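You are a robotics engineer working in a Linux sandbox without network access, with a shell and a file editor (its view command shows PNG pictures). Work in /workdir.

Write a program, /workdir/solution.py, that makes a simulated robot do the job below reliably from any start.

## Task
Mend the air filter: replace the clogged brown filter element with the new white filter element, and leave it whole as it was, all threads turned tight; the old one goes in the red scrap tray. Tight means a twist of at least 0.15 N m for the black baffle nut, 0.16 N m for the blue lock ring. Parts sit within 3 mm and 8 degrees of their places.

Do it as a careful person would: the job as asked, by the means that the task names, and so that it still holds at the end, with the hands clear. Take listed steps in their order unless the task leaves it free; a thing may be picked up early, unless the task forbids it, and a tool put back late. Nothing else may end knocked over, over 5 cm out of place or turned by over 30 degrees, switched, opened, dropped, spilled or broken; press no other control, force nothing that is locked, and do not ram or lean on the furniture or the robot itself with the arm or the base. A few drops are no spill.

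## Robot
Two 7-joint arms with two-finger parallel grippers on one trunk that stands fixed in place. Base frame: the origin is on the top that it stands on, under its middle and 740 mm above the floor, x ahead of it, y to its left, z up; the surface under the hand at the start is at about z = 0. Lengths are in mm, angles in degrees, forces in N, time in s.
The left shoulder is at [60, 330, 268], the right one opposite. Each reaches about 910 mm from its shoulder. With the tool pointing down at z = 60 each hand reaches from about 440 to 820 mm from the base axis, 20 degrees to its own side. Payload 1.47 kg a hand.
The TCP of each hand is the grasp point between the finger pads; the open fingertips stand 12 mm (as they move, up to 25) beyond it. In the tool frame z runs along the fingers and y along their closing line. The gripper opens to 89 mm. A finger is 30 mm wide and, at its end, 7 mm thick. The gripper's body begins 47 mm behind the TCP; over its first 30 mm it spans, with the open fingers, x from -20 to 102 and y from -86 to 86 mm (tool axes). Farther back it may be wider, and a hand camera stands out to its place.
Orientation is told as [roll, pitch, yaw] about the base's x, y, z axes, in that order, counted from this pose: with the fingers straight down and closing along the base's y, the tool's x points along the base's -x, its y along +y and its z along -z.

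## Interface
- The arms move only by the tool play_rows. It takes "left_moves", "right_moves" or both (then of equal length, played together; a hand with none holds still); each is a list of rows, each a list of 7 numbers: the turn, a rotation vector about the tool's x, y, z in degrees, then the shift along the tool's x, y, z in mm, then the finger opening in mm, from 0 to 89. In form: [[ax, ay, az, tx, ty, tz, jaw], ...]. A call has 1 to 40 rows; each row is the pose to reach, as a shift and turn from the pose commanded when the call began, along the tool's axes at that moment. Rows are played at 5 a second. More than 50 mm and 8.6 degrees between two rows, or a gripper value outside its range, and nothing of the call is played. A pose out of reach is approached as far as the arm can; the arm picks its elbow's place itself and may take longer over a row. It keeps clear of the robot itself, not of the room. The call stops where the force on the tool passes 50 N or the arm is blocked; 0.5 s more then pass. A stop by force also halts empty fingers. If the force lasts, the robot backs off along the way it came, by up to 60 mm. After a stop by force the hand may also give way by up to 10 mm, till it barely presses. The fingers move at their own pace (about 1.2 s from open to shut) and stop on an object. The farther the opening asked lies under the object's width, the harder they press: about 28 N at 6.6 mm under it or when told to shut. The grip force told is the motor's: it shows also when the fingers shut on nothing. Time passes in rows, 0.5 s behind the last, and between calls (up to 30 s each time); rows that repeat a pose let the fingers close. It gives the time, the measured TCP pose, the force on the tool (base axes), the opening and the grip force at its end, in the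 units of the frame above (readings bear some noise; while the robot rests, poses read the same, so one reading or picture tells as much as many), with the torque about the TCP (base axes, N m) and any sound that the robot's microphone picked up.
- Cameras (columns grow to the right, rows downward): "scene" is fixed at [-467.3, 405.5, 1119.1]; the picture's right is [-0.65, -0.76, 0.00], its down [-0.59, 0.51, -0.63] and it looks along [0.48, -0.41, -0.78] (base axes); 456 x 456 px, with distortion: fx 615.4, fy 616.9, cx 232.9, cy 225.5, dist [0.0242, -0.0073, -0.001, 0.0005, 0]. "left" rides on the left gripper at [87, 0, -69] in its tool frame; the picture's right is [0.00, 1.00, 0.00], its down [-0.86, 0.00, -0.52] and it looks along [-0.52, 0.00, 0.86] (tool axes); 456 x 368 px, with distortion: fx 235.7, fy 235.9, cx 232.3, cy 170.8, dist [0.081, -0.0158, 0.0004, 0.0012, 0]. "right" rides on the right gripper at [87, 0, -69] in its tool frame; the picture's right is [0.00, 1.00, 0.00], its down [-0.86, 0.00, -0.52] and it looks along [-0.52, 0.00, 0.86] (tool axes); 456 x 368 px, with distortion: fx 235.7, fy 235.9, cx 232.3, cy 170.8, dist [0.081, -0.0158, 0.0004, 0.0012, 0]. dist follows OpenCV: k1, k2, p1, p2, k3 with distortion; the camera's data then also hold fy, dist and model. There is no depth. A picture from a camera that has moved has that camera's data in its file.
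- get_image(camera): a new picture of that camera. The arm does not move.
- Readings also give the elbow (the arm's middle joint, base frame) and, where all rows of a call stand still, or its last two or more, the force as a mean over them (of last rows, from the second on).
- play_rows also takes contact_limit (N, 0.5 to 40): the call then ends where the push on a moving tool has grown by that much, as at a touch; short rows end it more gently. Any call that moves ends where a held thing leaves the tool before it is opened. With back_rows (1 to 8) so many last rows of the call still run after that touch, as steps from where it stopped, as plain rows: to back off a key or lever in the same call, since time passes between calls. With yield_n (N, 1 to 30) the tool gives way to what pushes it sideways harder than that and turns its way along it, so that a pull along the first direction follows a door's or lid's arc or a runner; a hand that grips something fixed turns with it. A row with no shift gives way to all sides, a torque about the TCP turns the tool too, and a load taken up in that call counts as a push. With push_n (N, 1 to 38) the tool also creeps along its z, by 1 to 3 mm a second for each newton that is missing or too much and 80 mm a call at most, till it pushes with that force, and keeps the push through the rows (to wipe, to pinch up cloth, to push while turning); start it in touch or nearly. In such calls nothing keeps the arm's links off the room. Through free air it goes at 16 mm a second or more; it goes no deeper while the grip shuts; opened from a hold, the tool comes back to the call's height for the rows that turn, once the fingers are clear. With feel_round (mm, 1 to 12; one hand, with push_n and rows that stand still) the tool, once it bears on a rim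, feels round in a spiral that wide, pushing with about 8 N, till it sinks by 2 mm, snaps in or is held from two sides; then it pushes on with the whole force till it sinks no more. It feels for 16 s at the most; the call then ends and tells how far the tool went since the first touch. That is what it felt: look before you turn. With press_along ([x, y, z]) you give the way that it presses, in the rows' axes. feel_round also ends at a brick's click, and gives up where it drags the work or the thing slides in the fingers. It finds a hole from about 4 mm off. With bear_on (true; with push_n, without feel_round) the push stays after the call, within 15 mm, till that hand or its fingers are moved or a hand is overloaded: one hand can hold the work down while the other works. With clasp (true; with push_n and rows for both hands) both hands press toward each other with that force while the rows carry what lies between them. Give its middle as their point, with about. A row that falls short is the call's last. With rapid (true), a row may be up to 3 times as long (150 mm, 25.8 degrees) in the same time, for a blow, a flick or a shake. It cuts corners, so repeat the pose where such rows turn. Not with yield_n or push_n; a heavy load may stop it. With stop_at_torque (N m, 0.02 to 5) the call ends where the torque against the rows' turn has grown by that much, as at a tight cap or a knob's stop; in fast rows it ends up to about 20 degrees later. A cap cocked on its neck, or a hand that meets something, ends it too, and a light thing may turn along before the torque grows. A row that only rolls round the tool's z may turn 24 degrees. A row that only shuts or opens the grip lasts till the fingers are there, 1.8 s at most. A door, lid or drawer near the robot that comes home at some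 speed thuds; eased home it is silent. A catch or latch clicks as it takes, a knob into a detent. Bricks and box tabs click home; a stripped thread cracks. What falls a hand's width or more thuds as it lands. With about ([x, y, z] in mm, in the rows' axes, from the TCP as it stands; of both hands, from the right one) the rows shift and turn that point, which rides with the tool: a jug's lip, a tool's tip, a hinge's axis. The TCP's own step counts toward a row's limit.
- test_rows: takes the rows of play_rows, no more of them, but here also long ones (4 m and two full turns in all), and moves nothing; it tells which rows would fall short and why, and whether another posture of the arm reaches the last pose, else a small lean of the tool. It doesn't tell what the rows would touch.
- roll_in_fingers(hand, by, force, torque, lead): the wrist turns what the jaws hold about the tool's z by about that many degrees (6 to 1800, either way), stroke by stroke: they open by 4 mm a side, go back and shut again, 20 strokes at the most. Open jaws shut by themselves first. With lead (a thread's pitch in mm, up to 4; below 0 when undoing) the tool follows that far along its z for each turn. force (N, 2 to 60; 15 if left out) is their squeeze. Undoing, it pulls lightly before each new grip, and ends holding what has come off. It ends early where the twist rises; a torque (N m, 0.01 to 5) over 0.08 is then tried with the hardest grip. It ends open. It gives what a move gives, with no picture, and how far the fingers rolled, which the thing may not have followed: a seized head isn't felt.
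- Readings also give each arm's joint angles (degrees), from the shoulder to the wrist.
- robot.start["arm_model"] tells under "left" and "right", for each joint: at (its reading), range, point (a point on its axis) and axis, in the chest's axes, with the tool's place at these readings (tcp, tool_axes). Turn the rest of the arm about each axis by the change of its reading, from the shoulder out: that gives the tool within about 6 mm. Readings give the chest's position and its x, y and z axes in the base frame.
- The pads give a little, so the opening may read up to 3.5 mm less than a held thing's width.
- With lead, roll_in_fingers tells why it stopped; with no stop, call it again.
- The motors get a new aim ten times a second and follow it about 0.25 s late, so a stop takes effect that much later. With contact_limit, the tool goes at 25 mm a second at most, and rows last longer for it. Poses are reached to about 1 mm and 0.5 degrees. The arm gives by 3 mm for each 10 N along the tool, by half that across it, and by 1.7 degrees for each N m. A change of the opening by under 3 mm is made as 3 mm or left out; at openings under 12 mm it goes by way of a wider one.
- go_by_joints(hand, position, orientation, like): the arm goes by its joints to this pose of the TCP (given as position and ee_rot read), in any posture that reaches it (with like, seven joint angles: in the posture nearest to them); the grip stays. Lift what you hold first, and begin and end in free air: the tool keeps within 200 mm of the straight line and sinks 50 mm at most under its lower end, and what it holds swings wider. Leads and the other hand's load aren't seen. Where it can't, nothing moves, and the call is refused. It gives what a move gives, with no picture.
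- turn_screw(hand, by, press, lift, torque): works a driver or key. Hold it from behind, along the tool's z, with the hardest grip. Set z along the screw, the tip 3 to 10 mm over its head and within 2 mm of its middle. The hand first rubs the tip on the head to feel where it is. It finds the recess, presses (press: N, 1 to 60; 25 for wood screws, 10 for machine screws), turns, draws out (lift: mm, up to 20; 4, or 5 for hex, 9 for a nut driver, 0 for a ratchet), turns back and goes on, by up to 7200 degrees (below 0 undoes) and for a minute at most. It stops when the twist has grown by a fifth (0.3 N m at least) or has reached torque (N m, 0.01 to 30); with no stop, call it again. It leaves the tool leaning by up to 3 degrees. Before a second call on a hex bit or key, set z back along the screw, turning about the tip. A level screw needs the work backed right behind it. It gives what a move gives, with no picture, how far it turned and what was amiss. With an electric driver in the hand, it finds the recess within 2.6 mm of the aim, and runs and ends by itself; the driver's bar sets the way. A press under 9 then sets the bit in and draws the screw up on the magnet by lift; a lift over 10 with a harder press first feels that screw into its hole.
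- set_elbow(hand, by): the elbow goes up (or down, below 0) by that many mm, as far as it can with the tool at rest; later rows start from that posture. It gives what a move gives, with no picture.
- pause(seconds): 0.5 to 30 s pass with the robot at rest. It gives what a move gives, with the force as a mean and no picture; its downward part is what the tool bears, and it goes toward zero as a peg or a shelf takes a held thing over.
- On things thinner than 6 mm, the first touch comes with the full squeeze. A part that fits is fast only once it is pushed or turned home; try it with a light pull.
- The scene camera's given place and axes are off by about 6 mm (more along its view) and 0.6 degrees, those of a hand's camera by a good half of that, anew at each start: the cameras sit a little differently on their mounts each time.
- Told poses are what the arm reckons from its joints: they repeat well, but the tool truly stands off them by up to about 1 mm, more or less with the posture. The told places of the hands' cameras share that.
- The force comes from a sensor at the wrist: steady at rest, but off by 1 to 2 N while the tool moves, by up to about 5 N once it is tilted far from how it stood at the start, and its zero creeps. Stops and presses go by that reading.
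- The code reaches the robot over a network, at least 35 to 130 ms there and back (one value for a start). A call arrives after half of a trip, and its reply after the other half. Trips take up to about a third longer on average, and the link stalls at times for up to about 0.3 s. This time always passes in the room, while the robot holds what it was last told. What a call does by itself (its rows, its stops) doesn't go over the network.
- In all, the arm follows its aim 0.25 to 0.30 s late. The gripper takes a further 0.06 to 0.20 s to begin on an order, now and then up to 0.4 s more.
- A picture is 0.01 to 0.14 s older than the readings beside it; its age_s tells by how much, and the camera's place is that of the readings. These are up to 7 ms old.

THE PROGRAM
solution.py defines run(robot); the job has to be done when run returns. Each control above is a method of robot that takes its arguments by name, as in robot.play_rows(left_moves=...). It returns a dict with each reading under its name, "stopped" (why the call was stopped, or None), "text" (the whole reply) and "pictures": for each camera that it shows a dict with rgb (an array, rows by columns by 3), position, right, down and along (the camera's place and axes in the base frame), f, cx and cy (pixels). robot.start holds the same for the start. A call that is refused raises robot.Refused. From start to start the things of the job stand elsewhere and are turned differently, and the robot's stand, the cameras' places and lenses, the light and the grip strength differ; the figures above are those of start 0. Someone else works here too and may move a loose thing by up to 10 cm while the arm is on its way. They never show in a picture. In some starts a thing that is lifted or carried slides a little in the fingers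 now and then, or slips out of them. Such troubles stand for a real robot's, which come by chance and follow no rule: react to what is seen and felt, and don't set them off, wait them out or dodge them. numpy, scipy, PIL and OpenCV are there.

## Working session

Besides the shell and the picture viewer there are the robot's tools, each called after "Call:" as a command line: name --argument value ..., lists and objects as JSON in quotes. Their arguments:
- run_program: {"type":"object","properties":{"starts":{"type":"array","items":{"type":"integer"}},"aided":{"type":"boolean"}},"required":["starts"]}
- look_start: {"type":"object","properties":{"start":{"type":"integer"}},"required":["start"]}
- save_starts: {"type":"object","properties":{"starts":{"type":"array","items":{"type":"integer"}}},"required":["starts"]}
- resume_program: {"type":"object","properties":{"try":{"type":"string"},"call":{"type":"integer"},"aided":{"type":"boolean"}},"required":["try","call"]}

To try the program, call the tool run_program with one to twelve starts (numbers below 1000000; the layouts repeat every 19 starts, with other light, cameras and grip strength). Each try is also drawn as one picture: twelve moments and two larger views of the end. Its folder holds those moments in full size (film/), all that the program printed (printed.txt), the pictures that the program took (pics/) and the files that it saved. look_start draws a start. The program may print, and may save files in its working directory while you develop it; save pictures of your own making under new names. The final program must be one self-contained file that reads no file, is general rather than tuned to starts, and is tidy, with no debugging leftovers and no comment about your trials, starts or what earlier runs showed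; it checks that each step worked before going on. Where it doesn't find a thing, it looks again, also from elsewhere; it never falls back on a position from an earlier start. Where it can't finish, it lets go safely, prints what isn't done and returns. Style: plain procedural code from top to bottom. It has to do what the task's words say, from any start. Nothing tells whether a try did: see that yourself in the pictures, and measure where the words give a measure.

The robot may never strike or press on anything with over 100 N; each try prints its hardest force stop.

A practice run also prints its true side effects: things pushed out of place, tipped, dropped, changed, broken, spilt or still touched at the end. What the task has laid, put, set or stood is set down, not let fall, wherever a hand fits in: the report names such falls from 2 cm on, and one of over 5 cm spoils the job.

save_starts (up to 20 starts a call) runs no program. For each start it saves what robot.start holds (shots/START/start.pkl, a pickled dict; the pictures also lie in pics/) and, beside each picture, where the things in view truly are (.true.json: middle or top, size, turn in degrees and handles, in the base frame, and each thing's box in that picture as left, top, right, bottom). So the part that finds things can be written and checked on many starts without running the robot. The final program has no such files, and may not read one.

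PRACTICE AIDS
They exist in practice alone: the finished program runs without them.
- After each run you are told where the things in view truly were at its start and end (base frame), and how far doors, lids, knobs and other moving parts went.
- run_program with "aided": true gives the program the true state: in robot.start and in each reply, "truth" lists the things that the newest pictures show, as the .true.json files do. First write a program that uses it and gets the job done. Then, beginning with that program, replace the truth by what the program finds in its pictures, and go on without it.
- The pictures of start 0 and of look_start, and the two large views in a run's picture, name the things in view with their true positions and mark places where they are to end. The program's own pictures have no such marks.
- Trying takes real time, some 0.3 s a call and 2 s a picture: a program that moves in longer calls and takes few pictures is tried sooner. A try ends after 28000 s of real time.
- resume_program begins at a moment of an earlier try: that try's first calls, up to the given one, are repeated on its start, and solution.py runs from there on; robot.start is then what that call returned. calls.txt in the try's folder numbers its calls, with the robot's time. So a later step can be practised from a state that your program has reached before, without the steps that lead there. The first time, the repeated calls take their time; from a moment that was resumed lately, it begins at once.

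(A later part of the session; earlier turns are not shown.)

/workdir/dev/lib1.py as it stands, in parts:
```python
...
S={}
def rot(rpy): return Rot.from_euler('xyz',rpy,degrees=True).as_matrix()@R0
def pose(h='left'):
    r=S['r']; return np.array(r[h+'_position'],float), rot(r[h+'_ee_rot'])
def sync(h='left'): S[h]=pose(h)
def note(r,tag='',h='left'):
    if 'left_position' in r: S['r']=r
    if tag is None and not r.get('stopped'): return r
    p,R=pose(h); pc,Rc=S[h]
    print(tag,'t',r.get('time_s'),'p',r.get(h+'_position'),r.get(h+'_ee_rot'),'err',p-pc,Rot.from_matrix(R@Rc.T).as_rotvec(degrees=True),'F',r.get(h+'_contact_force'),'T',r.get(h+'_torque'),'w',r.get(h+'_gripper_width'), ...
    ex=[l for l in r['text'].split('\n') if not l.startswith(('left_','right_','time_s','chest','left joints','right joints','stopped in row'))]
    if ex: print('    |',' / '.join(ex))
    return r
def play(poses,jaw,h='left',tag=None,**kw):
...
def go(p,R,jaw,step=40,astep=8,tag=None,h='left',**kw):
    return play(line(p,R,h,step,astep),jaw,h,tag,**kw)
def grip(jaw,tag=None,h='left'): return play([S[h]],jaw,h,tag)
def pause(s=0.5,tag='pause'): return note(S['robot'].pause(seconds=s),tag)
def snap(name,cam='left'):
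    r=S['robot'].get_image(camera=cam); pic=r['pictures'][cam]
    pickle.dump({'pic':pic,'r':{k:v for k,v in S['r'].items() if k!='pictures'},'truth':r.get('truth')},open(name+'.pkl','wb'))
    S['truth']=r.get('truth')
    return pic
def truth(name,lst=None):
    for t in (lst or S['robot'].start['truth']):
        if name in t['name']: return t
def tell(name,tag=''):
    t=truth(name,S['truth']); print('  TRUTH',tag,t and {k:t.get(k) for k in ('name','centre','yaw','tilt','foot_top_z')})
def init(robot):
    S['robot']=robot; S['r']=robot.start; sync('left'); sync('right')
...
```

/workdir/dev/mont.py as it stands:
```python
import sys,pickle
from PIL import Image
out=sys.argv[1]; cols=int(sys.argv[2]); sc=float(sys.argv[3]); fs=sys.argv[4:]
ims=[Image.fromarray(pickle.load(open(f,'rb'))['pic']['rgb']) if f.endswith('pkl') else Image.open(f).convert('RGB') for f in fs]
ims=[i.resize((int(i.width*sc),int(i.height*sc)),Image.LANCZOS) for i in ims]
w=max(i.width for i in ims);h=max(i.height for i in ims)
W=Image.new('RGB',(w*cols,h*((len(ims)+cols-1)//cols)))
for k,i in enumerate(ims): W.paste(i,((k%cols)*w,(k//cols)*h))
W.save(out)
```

View /tmp/m.png

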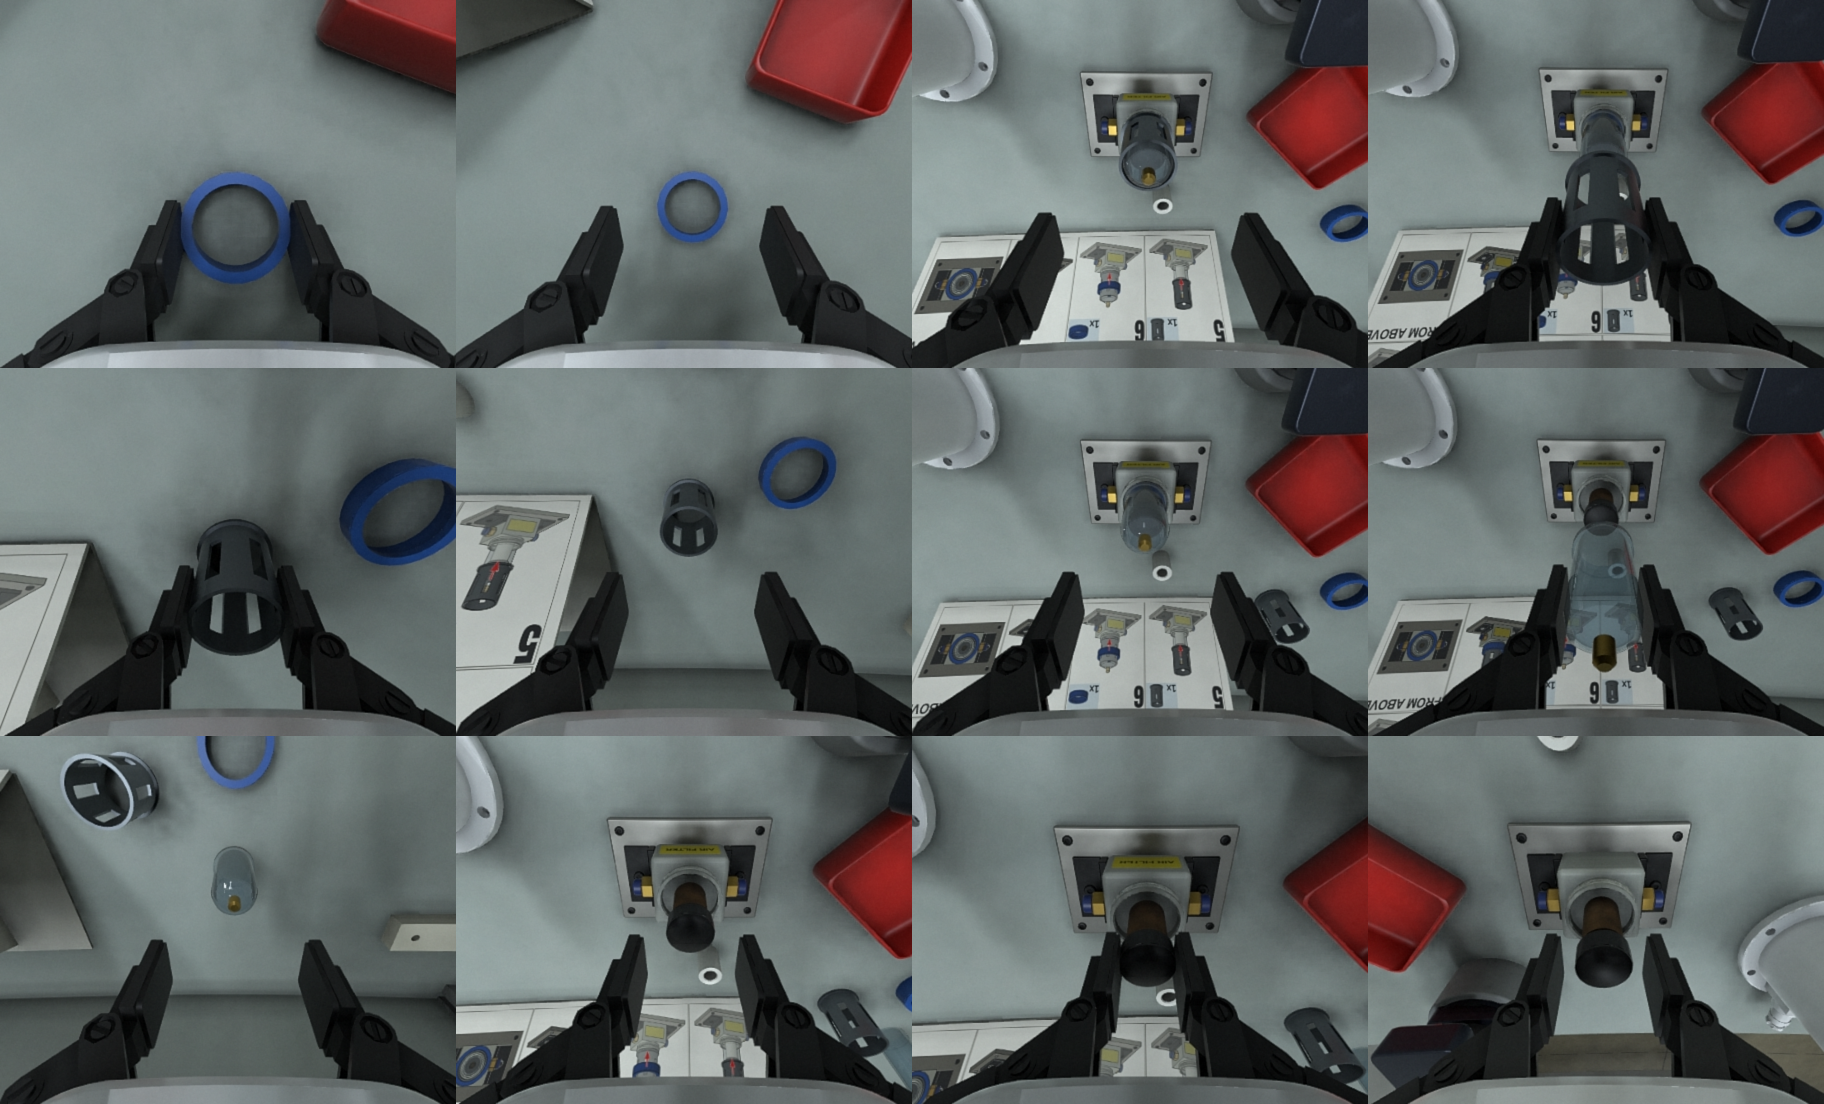

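```bash
cd /workdir; cat >> dev/lib1.py <<'E'
def down(p,R,jaw,dz,lim=4,tag='down',step=4):
    return go(np.array(p)-[0,0,dz],R,jaw,step=step,contact_limit=lim,tag=tag)
def settle(p,R,jaw,tol=0.3,tag=None):
    p=np.array(p,float)
    for k in range(4):
        q,Q=pose(); e=p-q; a=Rot.from_matrix(R@Q.T).as_rotvec()
        if np.abs(e).max()<tol and np.degrees(np.abs(a).max())<0.3: break
        pc,Rc=S['left']
        play([(pc+e,Rot.from_rotvec(a).as_matrix()@Rc)],jaw)
    if tag: print(tag,'settled',k,p-pose()[0])
    S['left']=(p,R)
E
cat > dev/e6.py <<'E'
def run(robot):
    init(robot)
    c=np.array([140,-120,0.]); z=119.
    def P(y,z): return c+[0,0,z],rot([0,0,y])
    for k in range(12):
        play([P(y,z) for y in np.linspace(160,0,9)],40)
        settle(*P(0,z),40,tag='s')
        grip(22)
        play([P(y,z+y/360) for y in np.linspace(20,180,9)],22,tag='turn'); z+=.5
        r=go(*P(180,z+3),22,step=1,tag='pull'); snap(f'n{k}'); tell('nut')
        if abs(r['left_contact_force'][2])<2: break
        go(*P(180,z),22); grip(40)
    go(*P(180,z+40),22,tag='up'); snap('nutup'); tell('nut')
    play([P(y,z+40) for y in np.linspace(160,0,9)],22)
    R=rot([0,0,0])
    s=np.array([400,60,0.]); go([250,0,170],R,22); go(s+[0,0,170],R,22); go(s+[0,0,40],R,22); down(*S['left'],22,20,tag='nut down'); snap('nutdown'); tell('nut')
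    grip(45); go(s+[0,0,90],R,45); snap('nutleft'); tell('nut')
    go(s+[0,0,180],R,45); go(c+[0,0,180],R,45); go(c+[0,0,130],R,45); snap('nonut')
    go(c+[0,0,96],R,45); settle(c+[0,0,96],R,45,tag='s'); grip(19,'el grip')
    for dz in (3,10,30,60): go(c+[0,0,96+dz],R,19,step=5,contact_limit=6,tag='lift')
    snap('oldup'); tell('brown')
    s=np.array([150,80,0.]); R2=rot([0,0,138])
    go([250,-20,170],R,19); go([250,0,170],R2,19); go(s+[0,0,170],R2,19,tag='tray'); go(s+[0,0,62],R2,19); down(*S['left'],19,24,tag='old down'); snap('olddown'); tell('brown')
    grip(45); go(s+[0,0,150],R2,45); snap('oldleft'); tell('brown')
    go([250,0,170],R2,45); go([250,-20,170],R,45);  go(c+[0,0,170],R,45); go(c+[0,0,130],R,45); snap('stud')
    R3=rot([0,-30,200]); go(c+[50,20,170],rot([0,0,100]),45); go(c+[50,20,170],R3,45);go(c+[40,15,110],R3,45); snap('studside')
    go(c+[50,20,170],R3,45); go(c+[50,20,170],rot([0,0,100]),45); go([247,-98,170],R,45)
E
cat dev/lib1.py dev/e6.py > solution.py
```

```text
(no output)
```

Call:
resume_program --try "006_start0" --call 149 --aided true

```text
start 0: the program crashed; ended at 356 s after 1 calls; force stops 0; side effects: none; picture: runs/007_start0/film.png
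truly, at the start (base frame, mm): new white filter element middle [247.0, -98.0, 18.0], turned -4.0 degrees; clear filter bowl middle [140.0, -120.0, 95.0], turned -90.0 degrees; grey bowl guard middle [140.0, -120.0, 90.0], turned -90.0 degrees; black baffle nut middle [140.0, -120.0, 95.0], turned -90.0 degrees; blue lock ring middle [140.0, -120.0, 61.0], turned -90.0 degrees; scrap top [144.0, 73.0, 4.0], turned -132.0 degrees; leaflet middle [420.0, -219.0, 133.0], turned -89.0 degrees; red scrap tray middle [144.0, 73.0, 18.0], turned -132.0 degrees
truly, at the end (base frame, mm): new white filter element middle [247.0, -98.0, 18.0], turned -4.0 degrees; clear filter bowl middle [402.0, 171.0, 43.0], turned -91.0 degrees; grey bowl guard middle [329.0, 79.0, 29.0], turned -90.0 degrees; black baffle nut middle [140.0, -120.0, 100.0], turned -91.0 degrees; clogged brown filter element middle [140.0, -120.0, 70.0], turned -90.0 degrees; scrap top [144.0, 73.0, 4.0], turned -132.0 degrees; red scrap tray middle [144.0, 73.0, 18.0], turned -132.0 degrees; leaflet middle [420.0, -219.0, 133.0], turned -89.0 degrees
Traceback (most recent call last):
  File "solution.py", line 71, in run
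    play([P(y,z) for y in np.linspace(160,0,9)],40)
    ~~~~^^^^^^^^^^^^^^^^^^^^^^^^^^^^^^^^^^^^^^^^^^^
  File "solution.py", line 24, in play
    r=S['robot'].play_rows(**{h+'_moves':rows},**kw)
Refused: row 1 steps farther than a row can; nothing moved
```

```bash
cd /workdir; d=$(ls -d runs/* | tail -1); head -c 3500 $d/printed.txt | cut -c1-180; tail -1 $d/calls.txt; cd $d; python3 ../../dev/mont.py /tmp/m.png 4 1 nutup.pkl nutleft.pkl nonut.pkl oldup.pkl olddown.pkl oldleft.pkl stud.pkl studside.pkl
```

```text
Traceback (most recent call last):
  File "solution.py", line 71, in run
    play([P(y,z) for y in np.linspace(160,0,9)],40)
    ~~~~^^^^^^^^^^^^^^^^^^^^^^^^^^^^^^^^^^^^^^^^^^^
  File "solution.py", line 24, in play
    r=S['robot'].play_rows(**{h+'_moves':rows},**kw)
Refused: row 1 steps farther than a row can; nothing moved
149 355.6 s get_imageTraceback (most recent call last):
  File "/workdir/runs/007_start0/../../dev/mont.py", line 4, in <module>
    ims=[Image.fromarray(pickle.load(open(f,'rb'))['pic']['rgb']) if f.endswith('pkl') else Image.open(f).convert('RGB') for f in fs]
                                     ~~~~^^^^^^^^
FileNotFoundError: [Errno 2] No such file or directory: 'nutup.pkl'
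```

View /tmp/m.png

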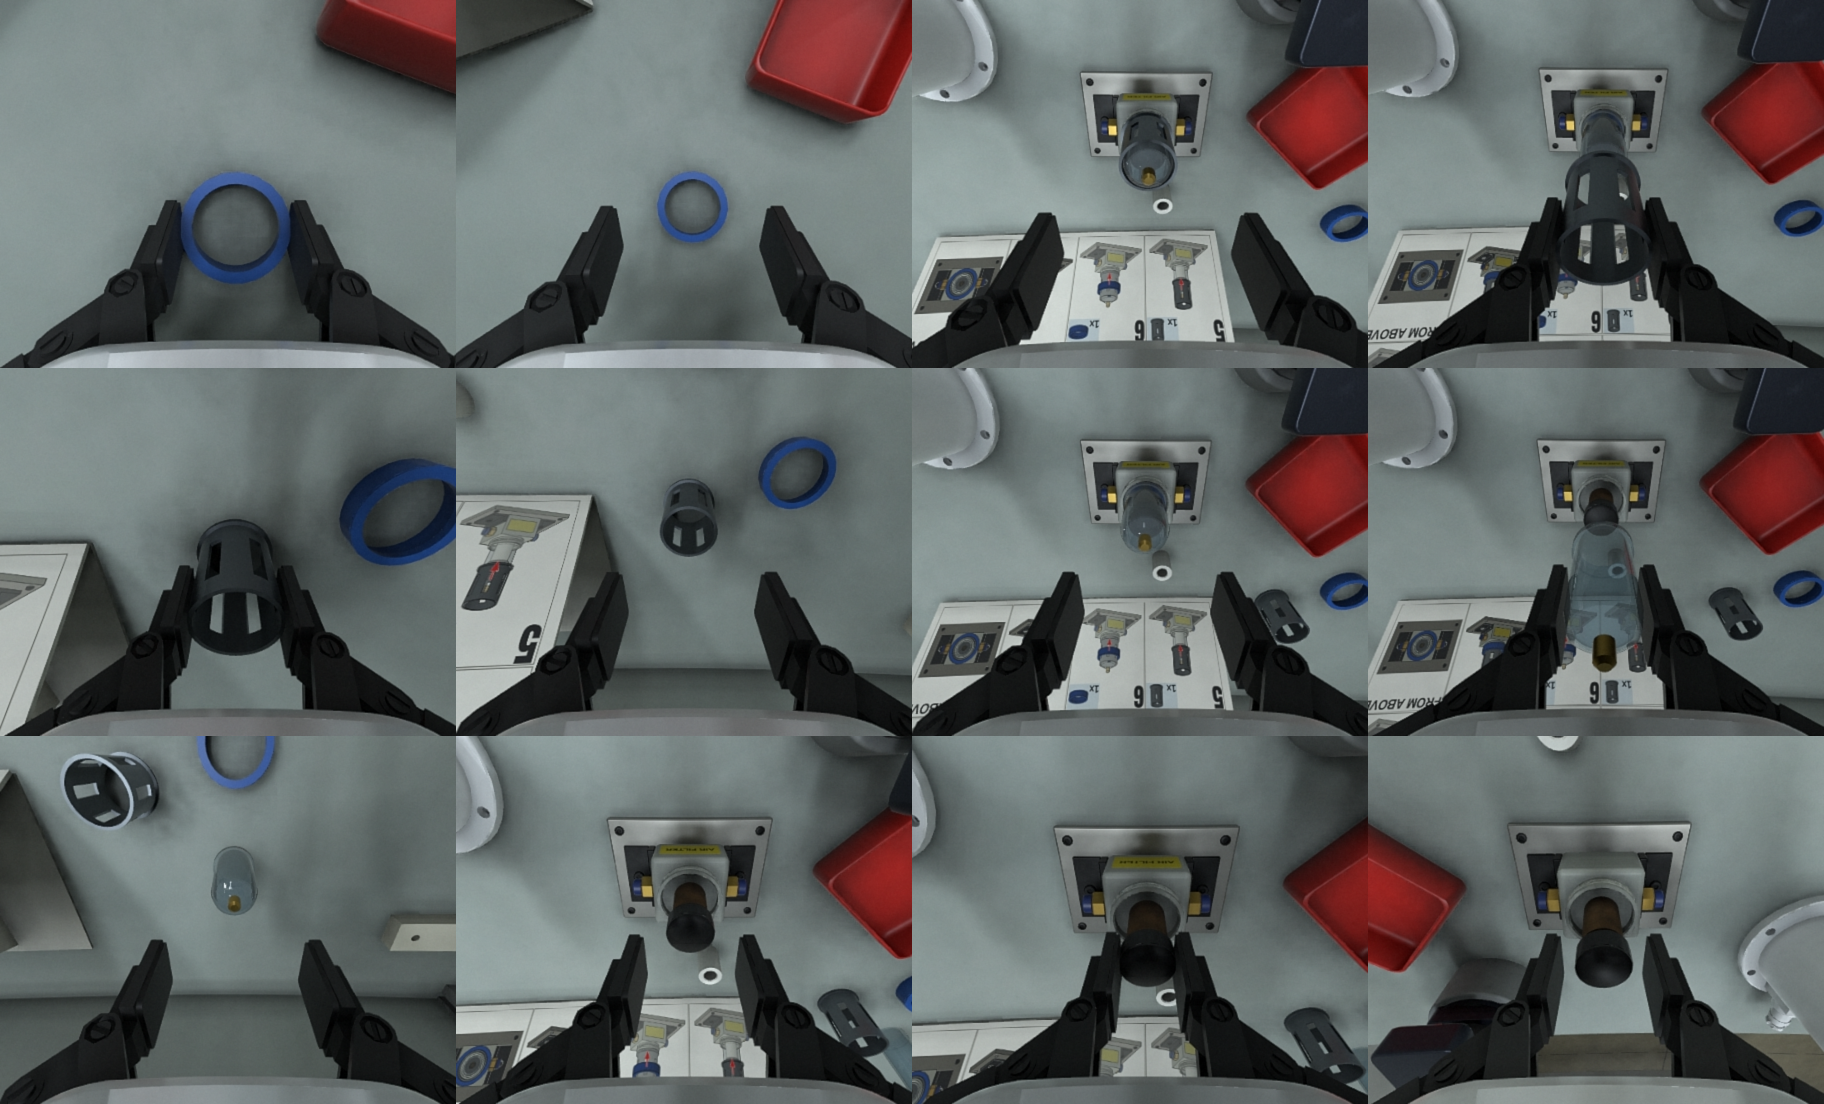

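```bash
cd /workdir; python3 - <<'E'
s=open('dev/e6.py').read()
s=s.replace("    for k in range(12):\n        play([P(y,z) for y in np.linspace(160","    go(*P(180,z),40)\n    for k in range(12):\n        play([P(y,z) for y in np.linspace(160")
s=s.replace("z+y/360) for y","z) for y")
open('dev/e6.py','w').write(s)
E
cat dev/lib1.py dev/e6.py > solution.py
```

```text
(no output)
```

Call:
resume_program --try "006_start0" --call 149 --aided true

```text
start 0: the program ran to its end; ended at 458 s after 77 calls; force stops 0; side effects: none; picture: runs/008_start0/film.png
truly, at the start (base frame, mm): new white filter element middle [247.0, -98.0, 18.0], turned -4.0 degrees; clear filter bowl middle [140.0, -120.0, 95.0], turned -90.0 degrees; grey bowl guard middle [140.0, -120.0, 90.0], turned -90.0 degrees; black baffle nut middle [140.0, -120.0, 95.0], turned -90.0 degrees; blue lock ring middle [140.0, -120.0, 61.0], turned -90.0 degrees; scrap top [144.0, 73.0, 4.0], turned -132.0 degrees; leaflet middle [420.0, -219.0, 133.0], turned -89.0 degrees; red scrap tray middle [144.0, 73.0, 18.0], turned -132.0 degrees
truly, at the end (base frame, mm): new white filter element middle [247.0, -98.0, 18.0], turned -4.0 degrees; clear filter bowl middle [402.0, 171.0, 43.0], turned -91.0 degrees; grey bowl guard middle [329.0, 79.0, 29.0], turned -90.0 degrees; black baffle nut middle [399.0, 60.0, 7.0], turned -91.0 degrees; clogged brown filter element middle [151.0, 79.0, 22.0], turned 48.0 degrees; scrap top [144.0, 73.0, 4.0], turned -132.0 degrees; leaflet middle [419.0, -221.0, 133.0], turned -89.0 degrees; red scrap tray middle [144.0, 73.0, 18.0], turned -132.0 degrees
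140.0, -120.0, 104.0], 'yaw': 89.0, 'tilt': 0, 'foot_top_z': [97.0, 111.0]}
up t 394.3 p [139.8, -118.9, 160.1] [0.2, 0.0, 180.0] err [-0.2  1.1 -0.4] [-0.2  0.   0. ] F [-0.6, -0.5, -0.4] T [0.06, -0.1, -0.01] w 30.1 27.1 q  
  TRUTH  {'name': 'black baffle nut', 'centre': [140.0, -119.0, 141.0], 'yaw': 89.0, 'tilt': 0, 'foot_top_z': [134.0, 149.0]}
nut down t 403.1 p [399.6, 60.0, 26.2] [0.0, 0.1, 0.3] err [-0.4  0.   6.2] [-0.   0.1  0.3] F [-0.3, -0.5, -0.3] T [0.05, -0.07, -0.02] w 30.1 28.2 q  stopped in row 5 (left hand): the force on the tool changed by as much as was asked; the commanded pose now lies on the row's line
  TRUTH  {'name': 'black baffle nut', 'centre': [400.0, 60.0, 7.0], 'yaw': -91.0, 'tilt': 0, 'foot_top_z': [0.0, 15.0]}
  TRUTH  {'name': 'black baffle nut', 'centre': [399.0, 60.0, 7.0], 'yaw': -91.0, 'tilt': 0, 'foot_top_z': [0.0, 15.0]}
s settled 3 [-0.7 -0.5  0.3]
el grip t 417.7 p [140.7, -119.5, 95.7] [0.1, 0.1, 0.0] err [ 0.7  0.5 -0.3] [ 0.1  0.1 -0. ] F [-0.5, -0.4, -0.3] T [0.05, -0.08, -0.01] w 24.8 22.0 q  
lift t 418.5 p [140.7, -119.4, 98.9] [0.1, 0.1, 0.0] err [ 0.7  0.6 -0.1] [ 0.1  0.1 -0. ] F [-0.2, -0.4, -0.6] T [0.05, -0.04, -0.02] w 24.8 21.5 q  
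lift t 419.5 p [140.6, -119.5, 105.8] [0.1, 0.1, 0.0] err [ 0.6  0.5 -0.2] [ 0.1  0.1 -0. ] F [-0.3, -0.5, -0.4] T [0.07, -0.06, -0.02] w 24.8 21.7 q  
lift t 420.9 p [140.4, -119.9, 125.9] [0.1, 0.1, 0.0] err [ 0.4  0.1 -0.1] [ 0.1  0.1 -0. ] F [0.0, -0.6, -0.7] T [0.08, -0.02, 0.0] w 24.8 21.7 q  
lift t 422.7 p [140.4, -119.7, 156.3] [0.1, 0.1, 0.0] err [0.4 0.3 0.3] [ 0.1  0.1 -0. ] F [-0.2, -0.4, -0.6] T [0.06, -0.04, -0.02] w 24.8 21.2 q  
  TRUTH  {'name': 'clogged brown filter element', 'centre': [140.0, -120.0, 131.0], 'yaw': -90.0, 'tilt': 0, 'foot_top_z': [113.0, 149.0]}
tray t 429.9 p [150.8, 80.0, 169.6] [0.0, -0.1, 138.0] err [ 0.8  0.  -0.4] [0.07 0.07 0.  ] F [0.0, -0.5, -0.6] T [0.06, -0.01, -0.01] w 24.8 21.6 q  
old down t 432.7 p [150.4, 79.8, 47.5] [0.0, -0.1, 138.0] err [ 0.4 -0.2  9.5] [0.07 0.07 0.  ] F [-0.4, -0.3, 0.6] T [0.06, -0.02, -0.02] w 24.8 21.5 q  stopped in row 5 (left hand): the force on the tool changed by as much as was asked; the commanded pose now lies on the row's line
  TRUTH  {'name': 'clogged brown filter element', 'centre': [151.0, 79.0, 22.0], 'yaw': 48.0, 'tilt': 0, 'foot_top_z': [4.0, 40.0]}
  TRUTH  {'name': 'clogged brown filter element', 'centre': [151.0, 79.0, 22.0], 'yaw': 48.0, 'tilt': 0, 'foot_top_z': [4.0, 40.0]}
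```

```bash
cd /workdir; d=$(ls -d runs/* | tail -1); head -c 3000 $d/printed.txt | cut -c1-180; tail -1 $d/calls.txt; cd $d; python3 ../../dev/mont.py /tmp/m.png 4 1 nutup.pkl nutleft.pkl nonut.pkl oldup.pkl olddown.pkl oldleft.pkl stud.pkl studside.pkl
```

```text
s settled 3 [0.  0.3 0.1]
turn t 366.2 p [140.3, -120.0, 119.3] [0.0, 0.0, 179.7] err [0.3 0.  0.3] [ 0.   0.  -0.3] F [-0.4, -0.3, -0.1] T [0.04, -0.05, -0.02] w 30.1 27.7 q  
pull t 367.6 p [140.3, -119.9, 119.3] [0.0, 0.0, 179.6] err [ 0.3  0.1 -3.2] [ 0.   0.  -0.4] F [0.4, -4.0, -7.7] T [0.0, -0.07, 0.01] w 30.1 27.1 q  
  TRUTH  {'name': 'black baffle nut', 'centre': [140.0, -120.0, 101.0], 'yaw': 89.0, 'tilt': 0, 'foot_top_z': [93.0, 108.0]}
s settled 3 [0.2 0.1 0.3]
turn t 378.7 p [140.1, -120.0, 119.8] [0.1, 0.0, -179.8] err [0.1 0.  0.3] [-0.1 -0.   0.2] F [-0.7, 0.5, 2.1] T [0.11, -0.04, -0.03] w 30.1 26.9 q  
pull t 380.1 p [140.1, -120.0, 119.8] [0.1, 0.0, -179.8] err [ 0.1  0.  -3.2] [-0.1 -0.   0.2] F [0.3, -4.4, -7.4] T [0.01, -0.08, 0.02] w 30.1 26.9 q  
  TRUTH  {'name': 'black baffle nut', 'centre': [140.0, -120.0, 101.0], 'yaw': -91.0, 'tilt': 0, 'foot_top_z': [94.0, 108.0]}
s settled 3 [ 0.   0.1 -0.3]
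turn t 392.0 p [140.0, -119.7, 120.4] [0.1, 0.1, -179.8] err [0.  0.3 0.4] [-0.1 -0.1  0.2] F [-0.2, 0.2, 2.0] T [0.05, -0.04, -0.02] w 30.1 27.5 q  
pull t 393.4 p [139.8, -119.4, 123.1] [0.1, 0.0, -180.0] err [-0.2  0.6 -0.4] [-0.1  0.   0. ] F [-0.2, -0.2, -0.8] T [0.03, -0.03, -0.01] w 30.1 27.3 q  
  TRUTH  {'name': 'black baffle nut', 'centre': [140.0, -120.0, 104.0], 'yaw': 89.0, 'tilt': 0, 'foot_top_z': [97.0, 111.0]}
up t 394.3 p [139.8, -118.9, 160.1] [0.2, 0.0, 180.0] err [-0.2  1.1 -0.4] [-0.2  0.   0. ] F [-0.6, -0.5, -0.4] T [0.06, -0.1, -0.01] w 30.1 27.1 q  
  TRUTH  {'name': 'black baffle nut', 'centre': [140.0, -119.0, 141.0], 'yaw': 89.0, 'tilt': 0, 'foot_top_z': [134.0, 149.0]}
nut down t 403.1 p [399.6, 60.0, 26.2] [0.0, 0.1, 0.3] err [-0.4  0.   6.2] [-0.   0.1  0.3] F [-0.3, -0.5, -0.3] T [0.05, -0.07, -0.02] w 30.1 28.2 q  stopped in row 5 (left hand)
  TRUTH  {'name': 'black baffle nut', 'centre': [400.0, 60.0, 7.0], 'yaw': -91.0, 'tilt': 0, 'foot_top_z': [0.0, 15.0]}
  TRUTH  {'name': 'black baffle nut', 'centre': [399.0, 60.0, 7.0], 'yaw': -91.0, 'tilt': 0, 'foot_top_z': [0.0, 15.0]}
s settled 3 [-0.7 -0.5  0.3]
el grip t 417.7 p [140.7, -119.5, 95.7] [0.1, 0.1, 0.0] err [ 0.7  0.5 -0.3] [ 0.1  0.1 -0. ] F [-0.5, -0.4, -0.3] T [0.05, -0.08, -0.01] w 24.8 22.0 q  
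lift t 418.5 p [140.7, -119.4, 98.9] [0.1, 0.1, 0.0] err [ 0.7  0.6 -0.1] [ 0.1  0.1 -0. ] F [-0.2, -0.4, -0.6] T [0.05, -0.04, -0.02] w 24.8 21.5 q  
lift t 419.5 p [140.6, -119.5, 105.8] [0.1, 0.1, 0.0] err [ 0.6  0.5 -0.2] [ 0.1  0.1 -0. ] F [-0.3, -0.5, -0.4] T [0.07, -0.06, -0.02] w 24.8 21.7 q  
lift t 420.9 p [140.4, -119.9, 125.9] [0.1, 0.1, 0.0] err [ 0.4  0.1 -0.1] [ 0.1  0.1 -0. ] F [0.0, -0.6, -0.7] T [0.08, -0.02, 0.0] w 24.8 21.7 q  
lift t 422.7 p [140.4, -119.7, 156.3] [0.1, 0.1, 0.0] err [0.4 0.3 0.3] [ 0.1  0.1 -0. ] F [-0.2, -0.4, -0.6] T [0.06, -0.04, -0.02] w 24.8 21.2 q  
  TRUTH  {'name': 'clogged brown filter element',
226 458.4 s play_rows
```

View /tmp/m.png

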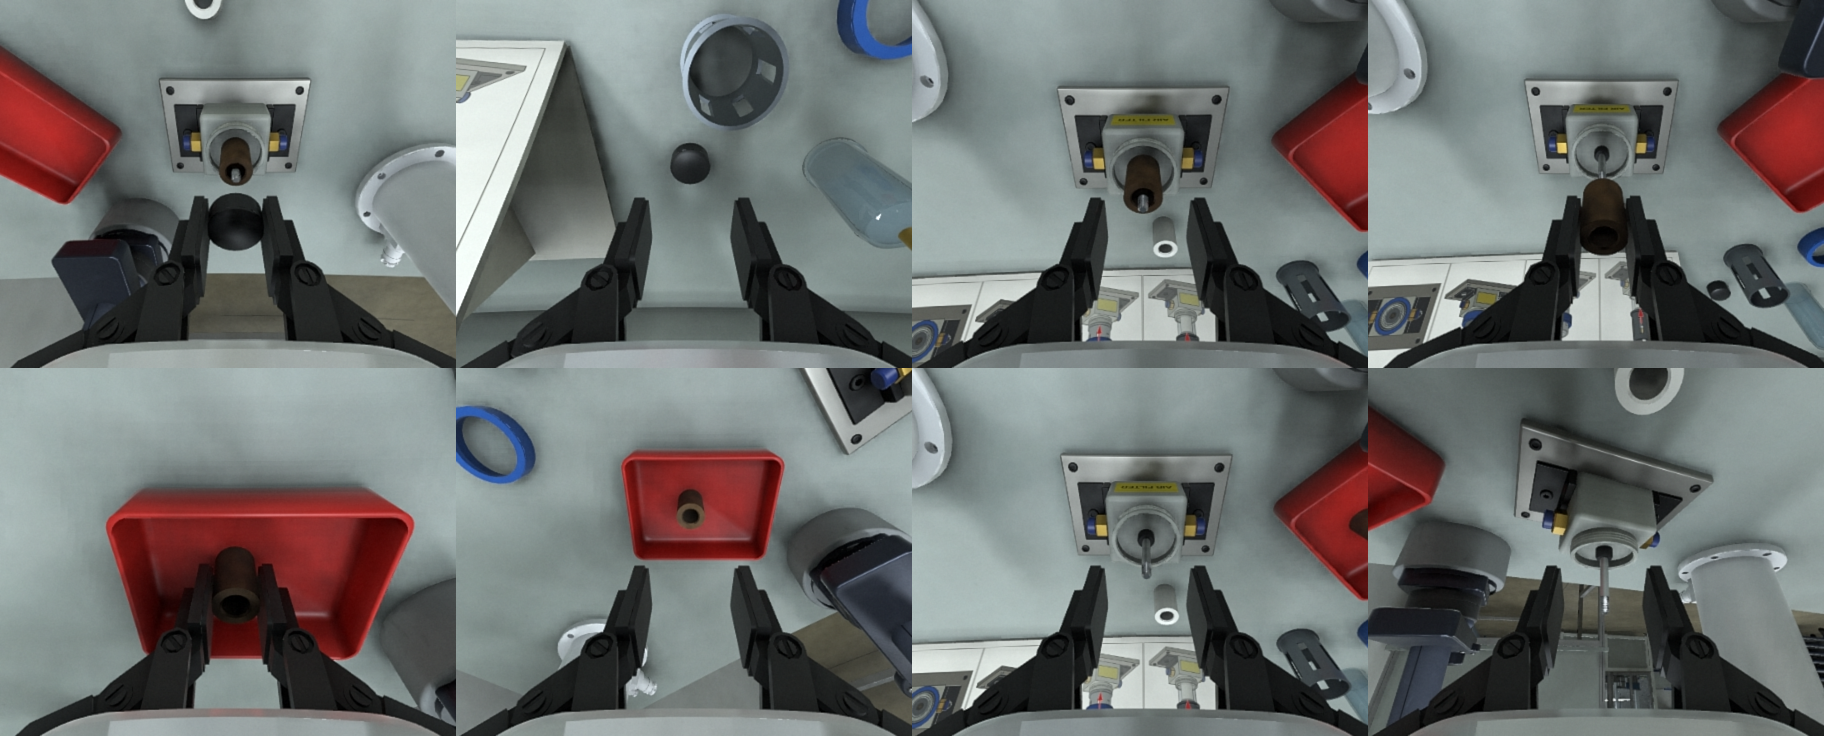

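```bash
cd /workdir; cat > dev/e7.py <<'E'
def run(robot):
    init(robot)
    c=np.array([140,-120,0.]); R=rot([0,0,0])
    def P(y,z): return c+[0,0,z],rot([0,0,y])
    e=np.array([247,-98,0.])
    go(e+[0,0,100],R,45); snap('newabove'); go(e+[0,0,44],R,45); settle(e+[0,0,44],R,45); grip(19,'el grip')
    go(e+[0,0,160],R,19); go(c+[0,0,160],R,19); snap('newover'); go(c+[0,0,146],R,19); settle(c+[0,0,146],R,19,tag='s')
    down(*S['left'],19,56,tag='el down'); snap('newdown'); tell('white'); grip(45); go(c+[0,0,170],R,45); snap('newleft'); tell('white')
    e=np.array([399.5,60,0.]); go(e+[0,0,170],R,45); go(e+[0,0,26],R,45); settle(e+[0,0,26],R,45); grip(22,'nut grip'); go(e+[0,0,170],R,22); go(c+[0,0,170],R,22)
    play([P(y,170) for y in np.linspace(20,180,9)],22); go(*P(180,130),22); settle(*P(180,130),22,tag='s'); snap('nutover'); tell('nut')
    down(*S['left'],22,20,tag='nut down',lim=3,step=2); snap('nutdown'); tell('nut')
    z=pose()[0][2]-0.7
    for k in range(16):
        go(*P(180,z-.3),22)
        r=play([P(y,z-.3) for y in np.linspace(160,0,9)],22,tag='turn',stop_at_torque=0.12); z-=.5
        snap(f'n{k}'); tell('nut')
        if r['stopped']: break
        grip(40); play([P(y,z+.2) for y in np.linspace(20,180,9)],40); settle(*P(180,z),40); grip(22)
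    pause()
    y=S['r']['left_ee_rot'][2]; z=pose()[0][2]
    for k in range(1,7):
        play([P(y-k*2,z)]*3,22,tag='more')
    snap('t'); tell('nut')
E
cat dev/lib1.py dev/e7.py > solution.py
```

```text
(no output)
```

Call:
resume_program --try "008_start0" --call 226 --aided true

```text
start 0: the program ran to its end; ended at 637 s after 150 calls; force stops 0; side effects: af baffle is still touched; picture: runs/009_start0/film.png
truly, at the start (base frame, mm): new white filter element middle [247.0, -98.0, 18.0], turned -4.0 degrees; clear filter bowl middle [140.0, -120.0, 95.0], turned -90.0 degrees; grey bowl guard middle [140.0, -120.0, 90.0], turned -90.0 degrees; black baffle nut middle [140.0, -120.0, 95.0], turned -90.0 degrees; blue lock ring middle [140.0, -120.0, 61.0], turned -90.0 degrees; scrap top [144.0, 73.0, 4.0], turned -132.0 degrees; leaflet middle [420.0, -219.0, 133.0], turned -89.0 degrees; red scrap tray middle [144.0, 73.0, 18.0], turned -132.0 degrees
truly, at the end (base frame, mm): new white filter element middle [140.0, -120.0, 70.0], turned -3.0 degrees; clear filter bowl middle [402.0, 171.0, 43.0], turned -91.0 degrees; grey bowl guard middle [329.0, 79.0, 29.0], turned -90.0 degrees; black baffle nut middle [140.0, -120.0, 95.0], turned 77.0 degrees; clogged brown filter element middle [151.0, 80.0, 22.0], turned 33.0 degrees; scrap top [144.0, 73.0, 4.0], turned -132.0 degrees; red scrap tray middle [144.0, 73.0, 18.0], turned -132.0 degrees; leaflet middle [421.0, -226.0, 133.0], turned -89.0 degrees
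'black baffle nut', 'centre': [140.0, -120.0, 97.0], 'yaw': 86.0, 'tilt': 0, 'foot_top_z': [90.0, 104.0]}
turn t 594.9 p [140.1, -120.0, 114.7] [0.0, 0.1, 0.0] err [ 0.1  0.  -0.7] [0.  0.1 0. ] F [0.2, -2.6, -0.5] T [0.0, 0.08, 0.0] w 30.1 27.3 q  
  TRUTH  {'name': 'black baffle nut', 'centre': [140.0, -120.0, 97.0], 'yaw': -94.0, 'tilt': 0, 'foot_top_z': [89.0, 104.0]}
turn t 604.5 p [139.6, -120.0, 114.5] [0.0, 0.0, 0.1] err [-0.4  0.  -0.4] [0.  0.  0.1] F [-0.2, 0.3, -0.5] T [0.02, -0.01, -0.04] w 30.1 27.2 q  
  TRUTH  {'name': 'black baffle nut', 'centre': [140.0, -120.0, 96.0], 'yaw': 86.0, 'tilt': 0, 'foot_top_z': [89.0, 103.0]}
turn t 616.2 p [139.8, -120.0, 114.3] [0.0, -0.2, -0.2] err [-0.2  0.  -0.1] [-0.  -0.2 -0.2] F [0.1, -1.5, -0.7] T [-0.01, 0.02, -0.04] w 30.1 27.1 q  
  TRUTH  {'name': 'black baffle nut', 'centre': [140.0, -120.0, 96.0], 'yaw': -94.0, 'tilt': 0, 'foot_top_z': [88.0, 103.0]}
turn t 628.5 p [140.4, -120.1, 114.1] [0.2, -0.1, 1.8] err [ 0.4 -0.1  0.2] [ 0.2 -0.1  1.8] F [0.1, 0.3, -0.6] T [0.11, -0.02, -0.15] w 30.1 27.0 q  stopped in row 9 (left hand): the torque grew by the amount asked; the commanded pose is now the measured one
  TRUTH  {'name': 'black baffle nut', 'centre': [140.0, -120.0, 95.0], 'yaw': 87.0, 'tilt': 0, 'foot_top_z': [88.0, 102.0]}
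pause t 629.6 p [140.4, -120.1, 114.1] [0.2, -0.2, 2.0] err [0. 0. 0.] [ 0.  -0.1  0.2] F [0.4, -0.4, -0.9] T [-0.01, 0.03, -0.1] w 30.1 27.9 q  
more t 630.8 p [140.4, -120.1, 114.1] [0.2, -0.2, 0.6] err [ 0.4 -0.1  0. ] [ 0.2 -0.2  0.6] F [-0.3, -0.2, -0.6] T [0.02, -0.03, 0.06] w 30.1 26.7 q  
more t 632.0 p [140.4, -120.1, 114.1] [0.2, -0.2, -1.6] err [ 0.4 -0.1  0. ] [ 0.19 -0.21  0.4 ] F [-0.7, 1.6, 1.8] T [0.09, -0.08, 0.08] w 30.1 27.2 q  
more t 633.2 p [140.5, -120.1, 114.1] [0.1, 0.0, -3.6] err [ 0.5 -0.1  0. ] [ 0.1  -0.01  0.4 ] F [0.3, 0.7, 0.7] T [0.09, -0.07, 0.03] w 30.1 27.4 q  
more t 634.5 p [140.5, -120.1, 114.1] [0.1, 0.0, -5.4] err [ 0.5 -0.1  0. ] [ 0.1  -0.01  0.6 ] F [0.1, 0.0, -0.1] T [-0.07, 0.05, 0.17] w 30.1 27.3 q  
more t 635.6 p [140.5, -120.1, 114.1] [0.1, -0.1, -7.2] err [ 0.5 -0.1  0. ] [ 0.09 -0.11  0.8 ] F [-0.3, 0.3, 0.4] T [0.09, -0.07, 0.11] w 30.1 27.4 q  
more t 636.9 p [140.5, -120.1, 114.1] [0.1, -0.1, -9.3] err [ 0.5 -0.1  0. ] [ 0.08 -0.12  0.7 ] F [-0.6, -2.0, -0.8] T [-0.09, 0.04, 0.18] w 30.1 26.4 q  
  TRUTH  {'name': 'black baffle nut', 'centre': [140.0, -120.0, 95.0], 'yaw': 77.0, 'tilt': 0, 'foot_top_z': [88.0, 102.0]}
```

```bash
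cd /workdir; d=$(ls -d runs/* | tail -1); head -n 16 $d/printed.txt | cut -c1-170; tail -1 $d/calls.txt;  cat > dev/e8.py <<'E'
def tq(n=5):
    T=[]
    for i in range(n):
        r=S['robot'].pause(seconds=0.5); T.append(r['left_torque'][2])
    return T
def run(robot):
    init(robot)
    c=np.array([140,-120,0.]); z=114.
    def P(y,z): return c+[0,0,z],rot([0,0,y])
    print(tq(8), robot.pause(seconds=3)['left_torque'],robot.pause(seconds=3)['left_torque'],robot.pause(seconds=3)['left_torque'])
    grip(40); print('open',tq(8))
    go(*P(0,z),40); play([P(y,z) for y in np.linspace(20,180,9)],40); settle(*P(180,z),40); print('open',tq()); grip(0); print('shut',tq(),S['r']['left_grasp_force'])
    for k in range(1,22):
        r=play([P(180-k*4,z)],0); T=tq(); snap('t'); print(k*4,r['left_ee_rot'][2],T,truth('nut',S['truth'])['yaw'],[l for l in r['text'].split('\n') if 'sound' in l])
E
cat dev/lib1.py dev/e8.py > solution.py
```

```text
el grip t 463.1 p [247.0, -97.9, 44.1] [0.1, -0.1, -0.2] err [0.  0.1 0.1] [ 0.1 -0.1 -0.2] F [-0.3, -0.3, -0.1] T [0.03, -0.07, -0.02] w 23.9 16.0 q  
s settled 3 [ 0.   0.3 -0.1]
el down t 473.1 p [139.8, -120.0, 95.9] [0.1, -0.1, -0.2] err [-0.2  0.   5.9] [ 0.1 -0.1 -0.2] F [-0.2, -0.1, 0.1] T [0.03, -0.04, -0.02] w 23.9 17.1 q  stopped in row 1
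  TRUTH  {'name': 'new white filter element', 'centre': [140.0, -120.0, 70.0], 'yaw': -3.0, 'tilt': 0, 'foot_top_z': [52.0, 88.0]}
  TRUTH  {'name': 'new white filter element', 'centre': [140.0, -120.0, 70.0], 'yaw': -3.0, 'tilt': 0, 'foot_top_z': [52.0, 88.0]}
nut grip t 484.4 p [400.3, 60.1, 26.4] [-0.2, -0.2, 0.1] err [0.8 0.1 0.4] [-0.2 -0.2  0.1] F [0.1, -0.3, -0.4] T [0.05, -0.01, -0.02] w 30.1 27.3 q  
s settled 3 [ 0.5  0.1 -0.8]
  TRUTH  {'name': 'black baffle nut', 'centre': [140.0, -120.0, 112.0], 'yaw': 89.0, 'tilt': 0, 'foot_top_z': [104.0, 119.0]}
nut down t 496.6 p [139.2, -119.9, 120.4] [0.0, 0.2, -179.8] err [-0.8  0.1 10.4] [ 0.  -0.2  0.2] F [0.0, -0.9, 0.0] T [0.12, -0.01, -0.04] w 30.1 27.5 q  stopped in row
  TRUTH  {'name': 'black baffle nut', 'centre': [140.0, -120.0, 101.0], 'yaw': 89.0, 'tilt': 0, 'foot_top_z': [94.0, 108.0]}
turn t 500.3 p [140.7, -120.2, 120.1] [0.2, 0.2, -0.2] err [ 0.7 -0.2  0.7] [ 0.2  0.2 -0.2] F [1.5, 1.3, -0.6] T [0.24, -0.11, -0.01] w 30.1 27.8 q  
  TRUTH  {'name': 'black baffle nut', 'centre': [140.0, -120.0, 101.0], 'yaw': -91.0, 'tilt': 0, 'foot_top_z': [93.0, 108.0]}
turn t 512.3 p [140.7, -120.0, 118.8] [0.2, 0.2, 0.1] err [ 0.7  0.  -0.1] [0.2 0.2 0.1] F [2.7, -0.4, 0.0] T [0.02, -0.11, 0.0] w 30.1 27.2 q  
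  TRUTH  {'name': 'black baffle nut', 'centre': [140.0, -120.0, 100.0], 'yaw': 88.0, 'tilt': 0, 'foot_top_z': [93.0, 107.0]}
turn t 524.4 p [139.6, -120.2, 118.4] [0.1, 0.2, -0.6] err [-0.4 -0.2  0. ] [ 0.1  0.2 -0.6] F [-3.0, -1.4, -0.4] T [0.06, 0.0, 0.0] w 30.1 27.6 q  
  TRUTH  {'name': 'black baffle nut', 'centre': [140.0, -120.0, 100.0], 'yaw': -92.0, 'tilt': 0, 'foot_top_z': [92.0, 107.0]}
376 636.9 s get_image
```

Call:
resume_program --try "009_start0" --call 376 --aided true

```text
start 0: the program ran to its end; ended at 817 s after 184 calls; force stops 0; side effects: af baffle is still touched; picture: runs/010_start0/film.png
truly, at the start (base frame, mm): new white filter element middle [247.0, -98.0, 18.0], turned -4.0 degrees; clear filter bowl middle [140.0, -120.0, 95.0], turned -90.0 degrees; grey bowl guard middle [140.0, -120.0, 90.0], turned -90.0 degrees; black baffle nut middle [140.0, -120.0, 95.0], turned -90.0 degrees; blue lock ring middle [140.0, -120.0, 61.0], turned -90.0 degrees; scrap top [144.0, 73.0, 4.0], turned -132.0 degrees; leaflet middle [420.0, -219.0, 133.0], turned -89.0 degrees; red scrap tray middle [144.0, 73.0, 18.0], turned -132.0 degrees
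truly, at the end (base frame, mm): new white filter element middle [140.0, -120.0, 70.0], turned -3.0 degrees; clear filter bowl middle [402.0, 171.0, 43.0], turned -91.0 degrees; grey bowl guard middle [329.0, 79.0, 29.0], turned -90.0 degrees; black baffle nut middle [140.0, -120.0, 95.0], turned 66.0 degrees; blue lock ring middle [299.0, 171.0, 8.0], turned -90.0 degrees; clogged brown filter element middle [151.0, 80.0, 22.0], turned 33.0 degrees; scrap top [144.0, 73.0, 4.0], turned -132.0 degrees; red scrap tray middle [144.0, 73.0, 18.0], turned -132.0 degrees; leaflet middle [421.0, -226.0, 133.0], turned -89.0 degrees
[0.13, 0.08, 0.01, 0.07, -0.02, -0.01, -0.01, 0.05] [-0.04, 0.03, 0.01] [0.21, -0.08, 0.01] [0.17, -0.07, -0.02]
open [-0.02, -0.02, -0.02, -0.02, -0.02, -0.02, -0.02, -0.02]
open [-0.02, -0.03, -0.03, -0.02, -0.03]
shut [0.01, 0.08, -0.02, 0.09, 0.02] 27.7
4 177.0 [0.22, 0.16, 0.04, 0.14, 0.09] 73.0 []
8 173.0 [0.18, 0.06, 0.14, 0.06, 0.05] 71.0 []
12 169.0 [0.11, 0.05, 0.08, -0.02, 0.12] 70.0 []
16 164.8 [0.07, 0.04, 0.1, -0.05, 0.08] 70.0 []
20 160.5 [0.01, 0.05, 0.03, -0.07, 0.07] 70.0 []
24 156.6 [0.08, 0.0, -0.09, 0.06, 0.0] 70.0 []
28 152.5 [-0.08, -0.07, -0.17, 0.0, -0.03] 70.0 []
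32 148.5 [-0.07, -0.03, -0.11, -0.12, -0.09] 70.0 []
36 144.5 [0.02, -0.07, 0.09, 0.04, -0.05] 70.0 []
40 140.9 [0.1, 0.17, 0.03, 0.1, 0.15] 69.0 []
44 136.7 [0.24, 0.13, 0.11, 0.0, 0.1] 68.0 []
48 132.9 [0.22, 0.15, 0.01, 0.07, 0.07] 68.0 []
52 128.9 [0.16, 0.0, 0.05, 0.09, -0.05] 68.0 []
56 124.8 [0.21, 0.16, -0.02, -0.01, -0.01] 68.0 []
60 120.5 [0.01, 0.0, -0.13, -0.04, 0.15] 68.0 []
64 116.6 [0.08, -0.05, -0.1, -0.05, -0.12] 68.0 []
68 112.5 [0.05, 0.02, -0.11, -0.01, -0.04] 68.0 []
72 108.2 [-0.13, -0.22, -0.26, -0.05, -0.05] 68.0 []
76 104.8 [0.19, -0.09, -0.12, -0.03, -0.17] 68.0 []
80 101.1 [0.23, 0.18, 0.28, 0.2, 0.04] 68.0 []
84 97.0 [0.07, 0.14, 0.24, 0.2, 0.15] 66.0 []
```

```bash
cd /workdir; cat > dev/e9.py <<'E'
def run(robot):
    init(robot)
    c=np.array([140,-120,0.]); z=114.
    def P(y,z): return c+[0,0,z],rot([0,0,y])
    def y_(tag): snap('t'); print('   nut yaw',tag,truth('nut',S['truth'])['yaw'])
    def home(z):
        grip(40); y=S['r']['left_ee_rot'][2]; y=y+360 if y<-90 else y; go(*P(y,z),40); play([P(a,z) for a in np.linspace(y,180,11)[1:]],40); settle(*P(180,z),40)
    y_('start')
    for T in (0.2,0.3):
        home(z)
        r=robot.roll_in_fingers(hand='left',by=180,force=28,torque=T,lead=1.0); note(r,f'roll {T}'); sync(); y_(T)
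    for T,st in ((0.2,4),(0.3,4),(0.3,20),(0.45,20),(0.6,8)):
        home(z); grip(0)
        r=play([P(180-a,z) for a in np.arange(st,121,st)],0,stop_at_torque=T,tag=f'stop {T} {st}'); y_(T)
    grip(40)
E
cat dev/lib1.py dev/e9.py > solution.py
```

```text
(no output)
```

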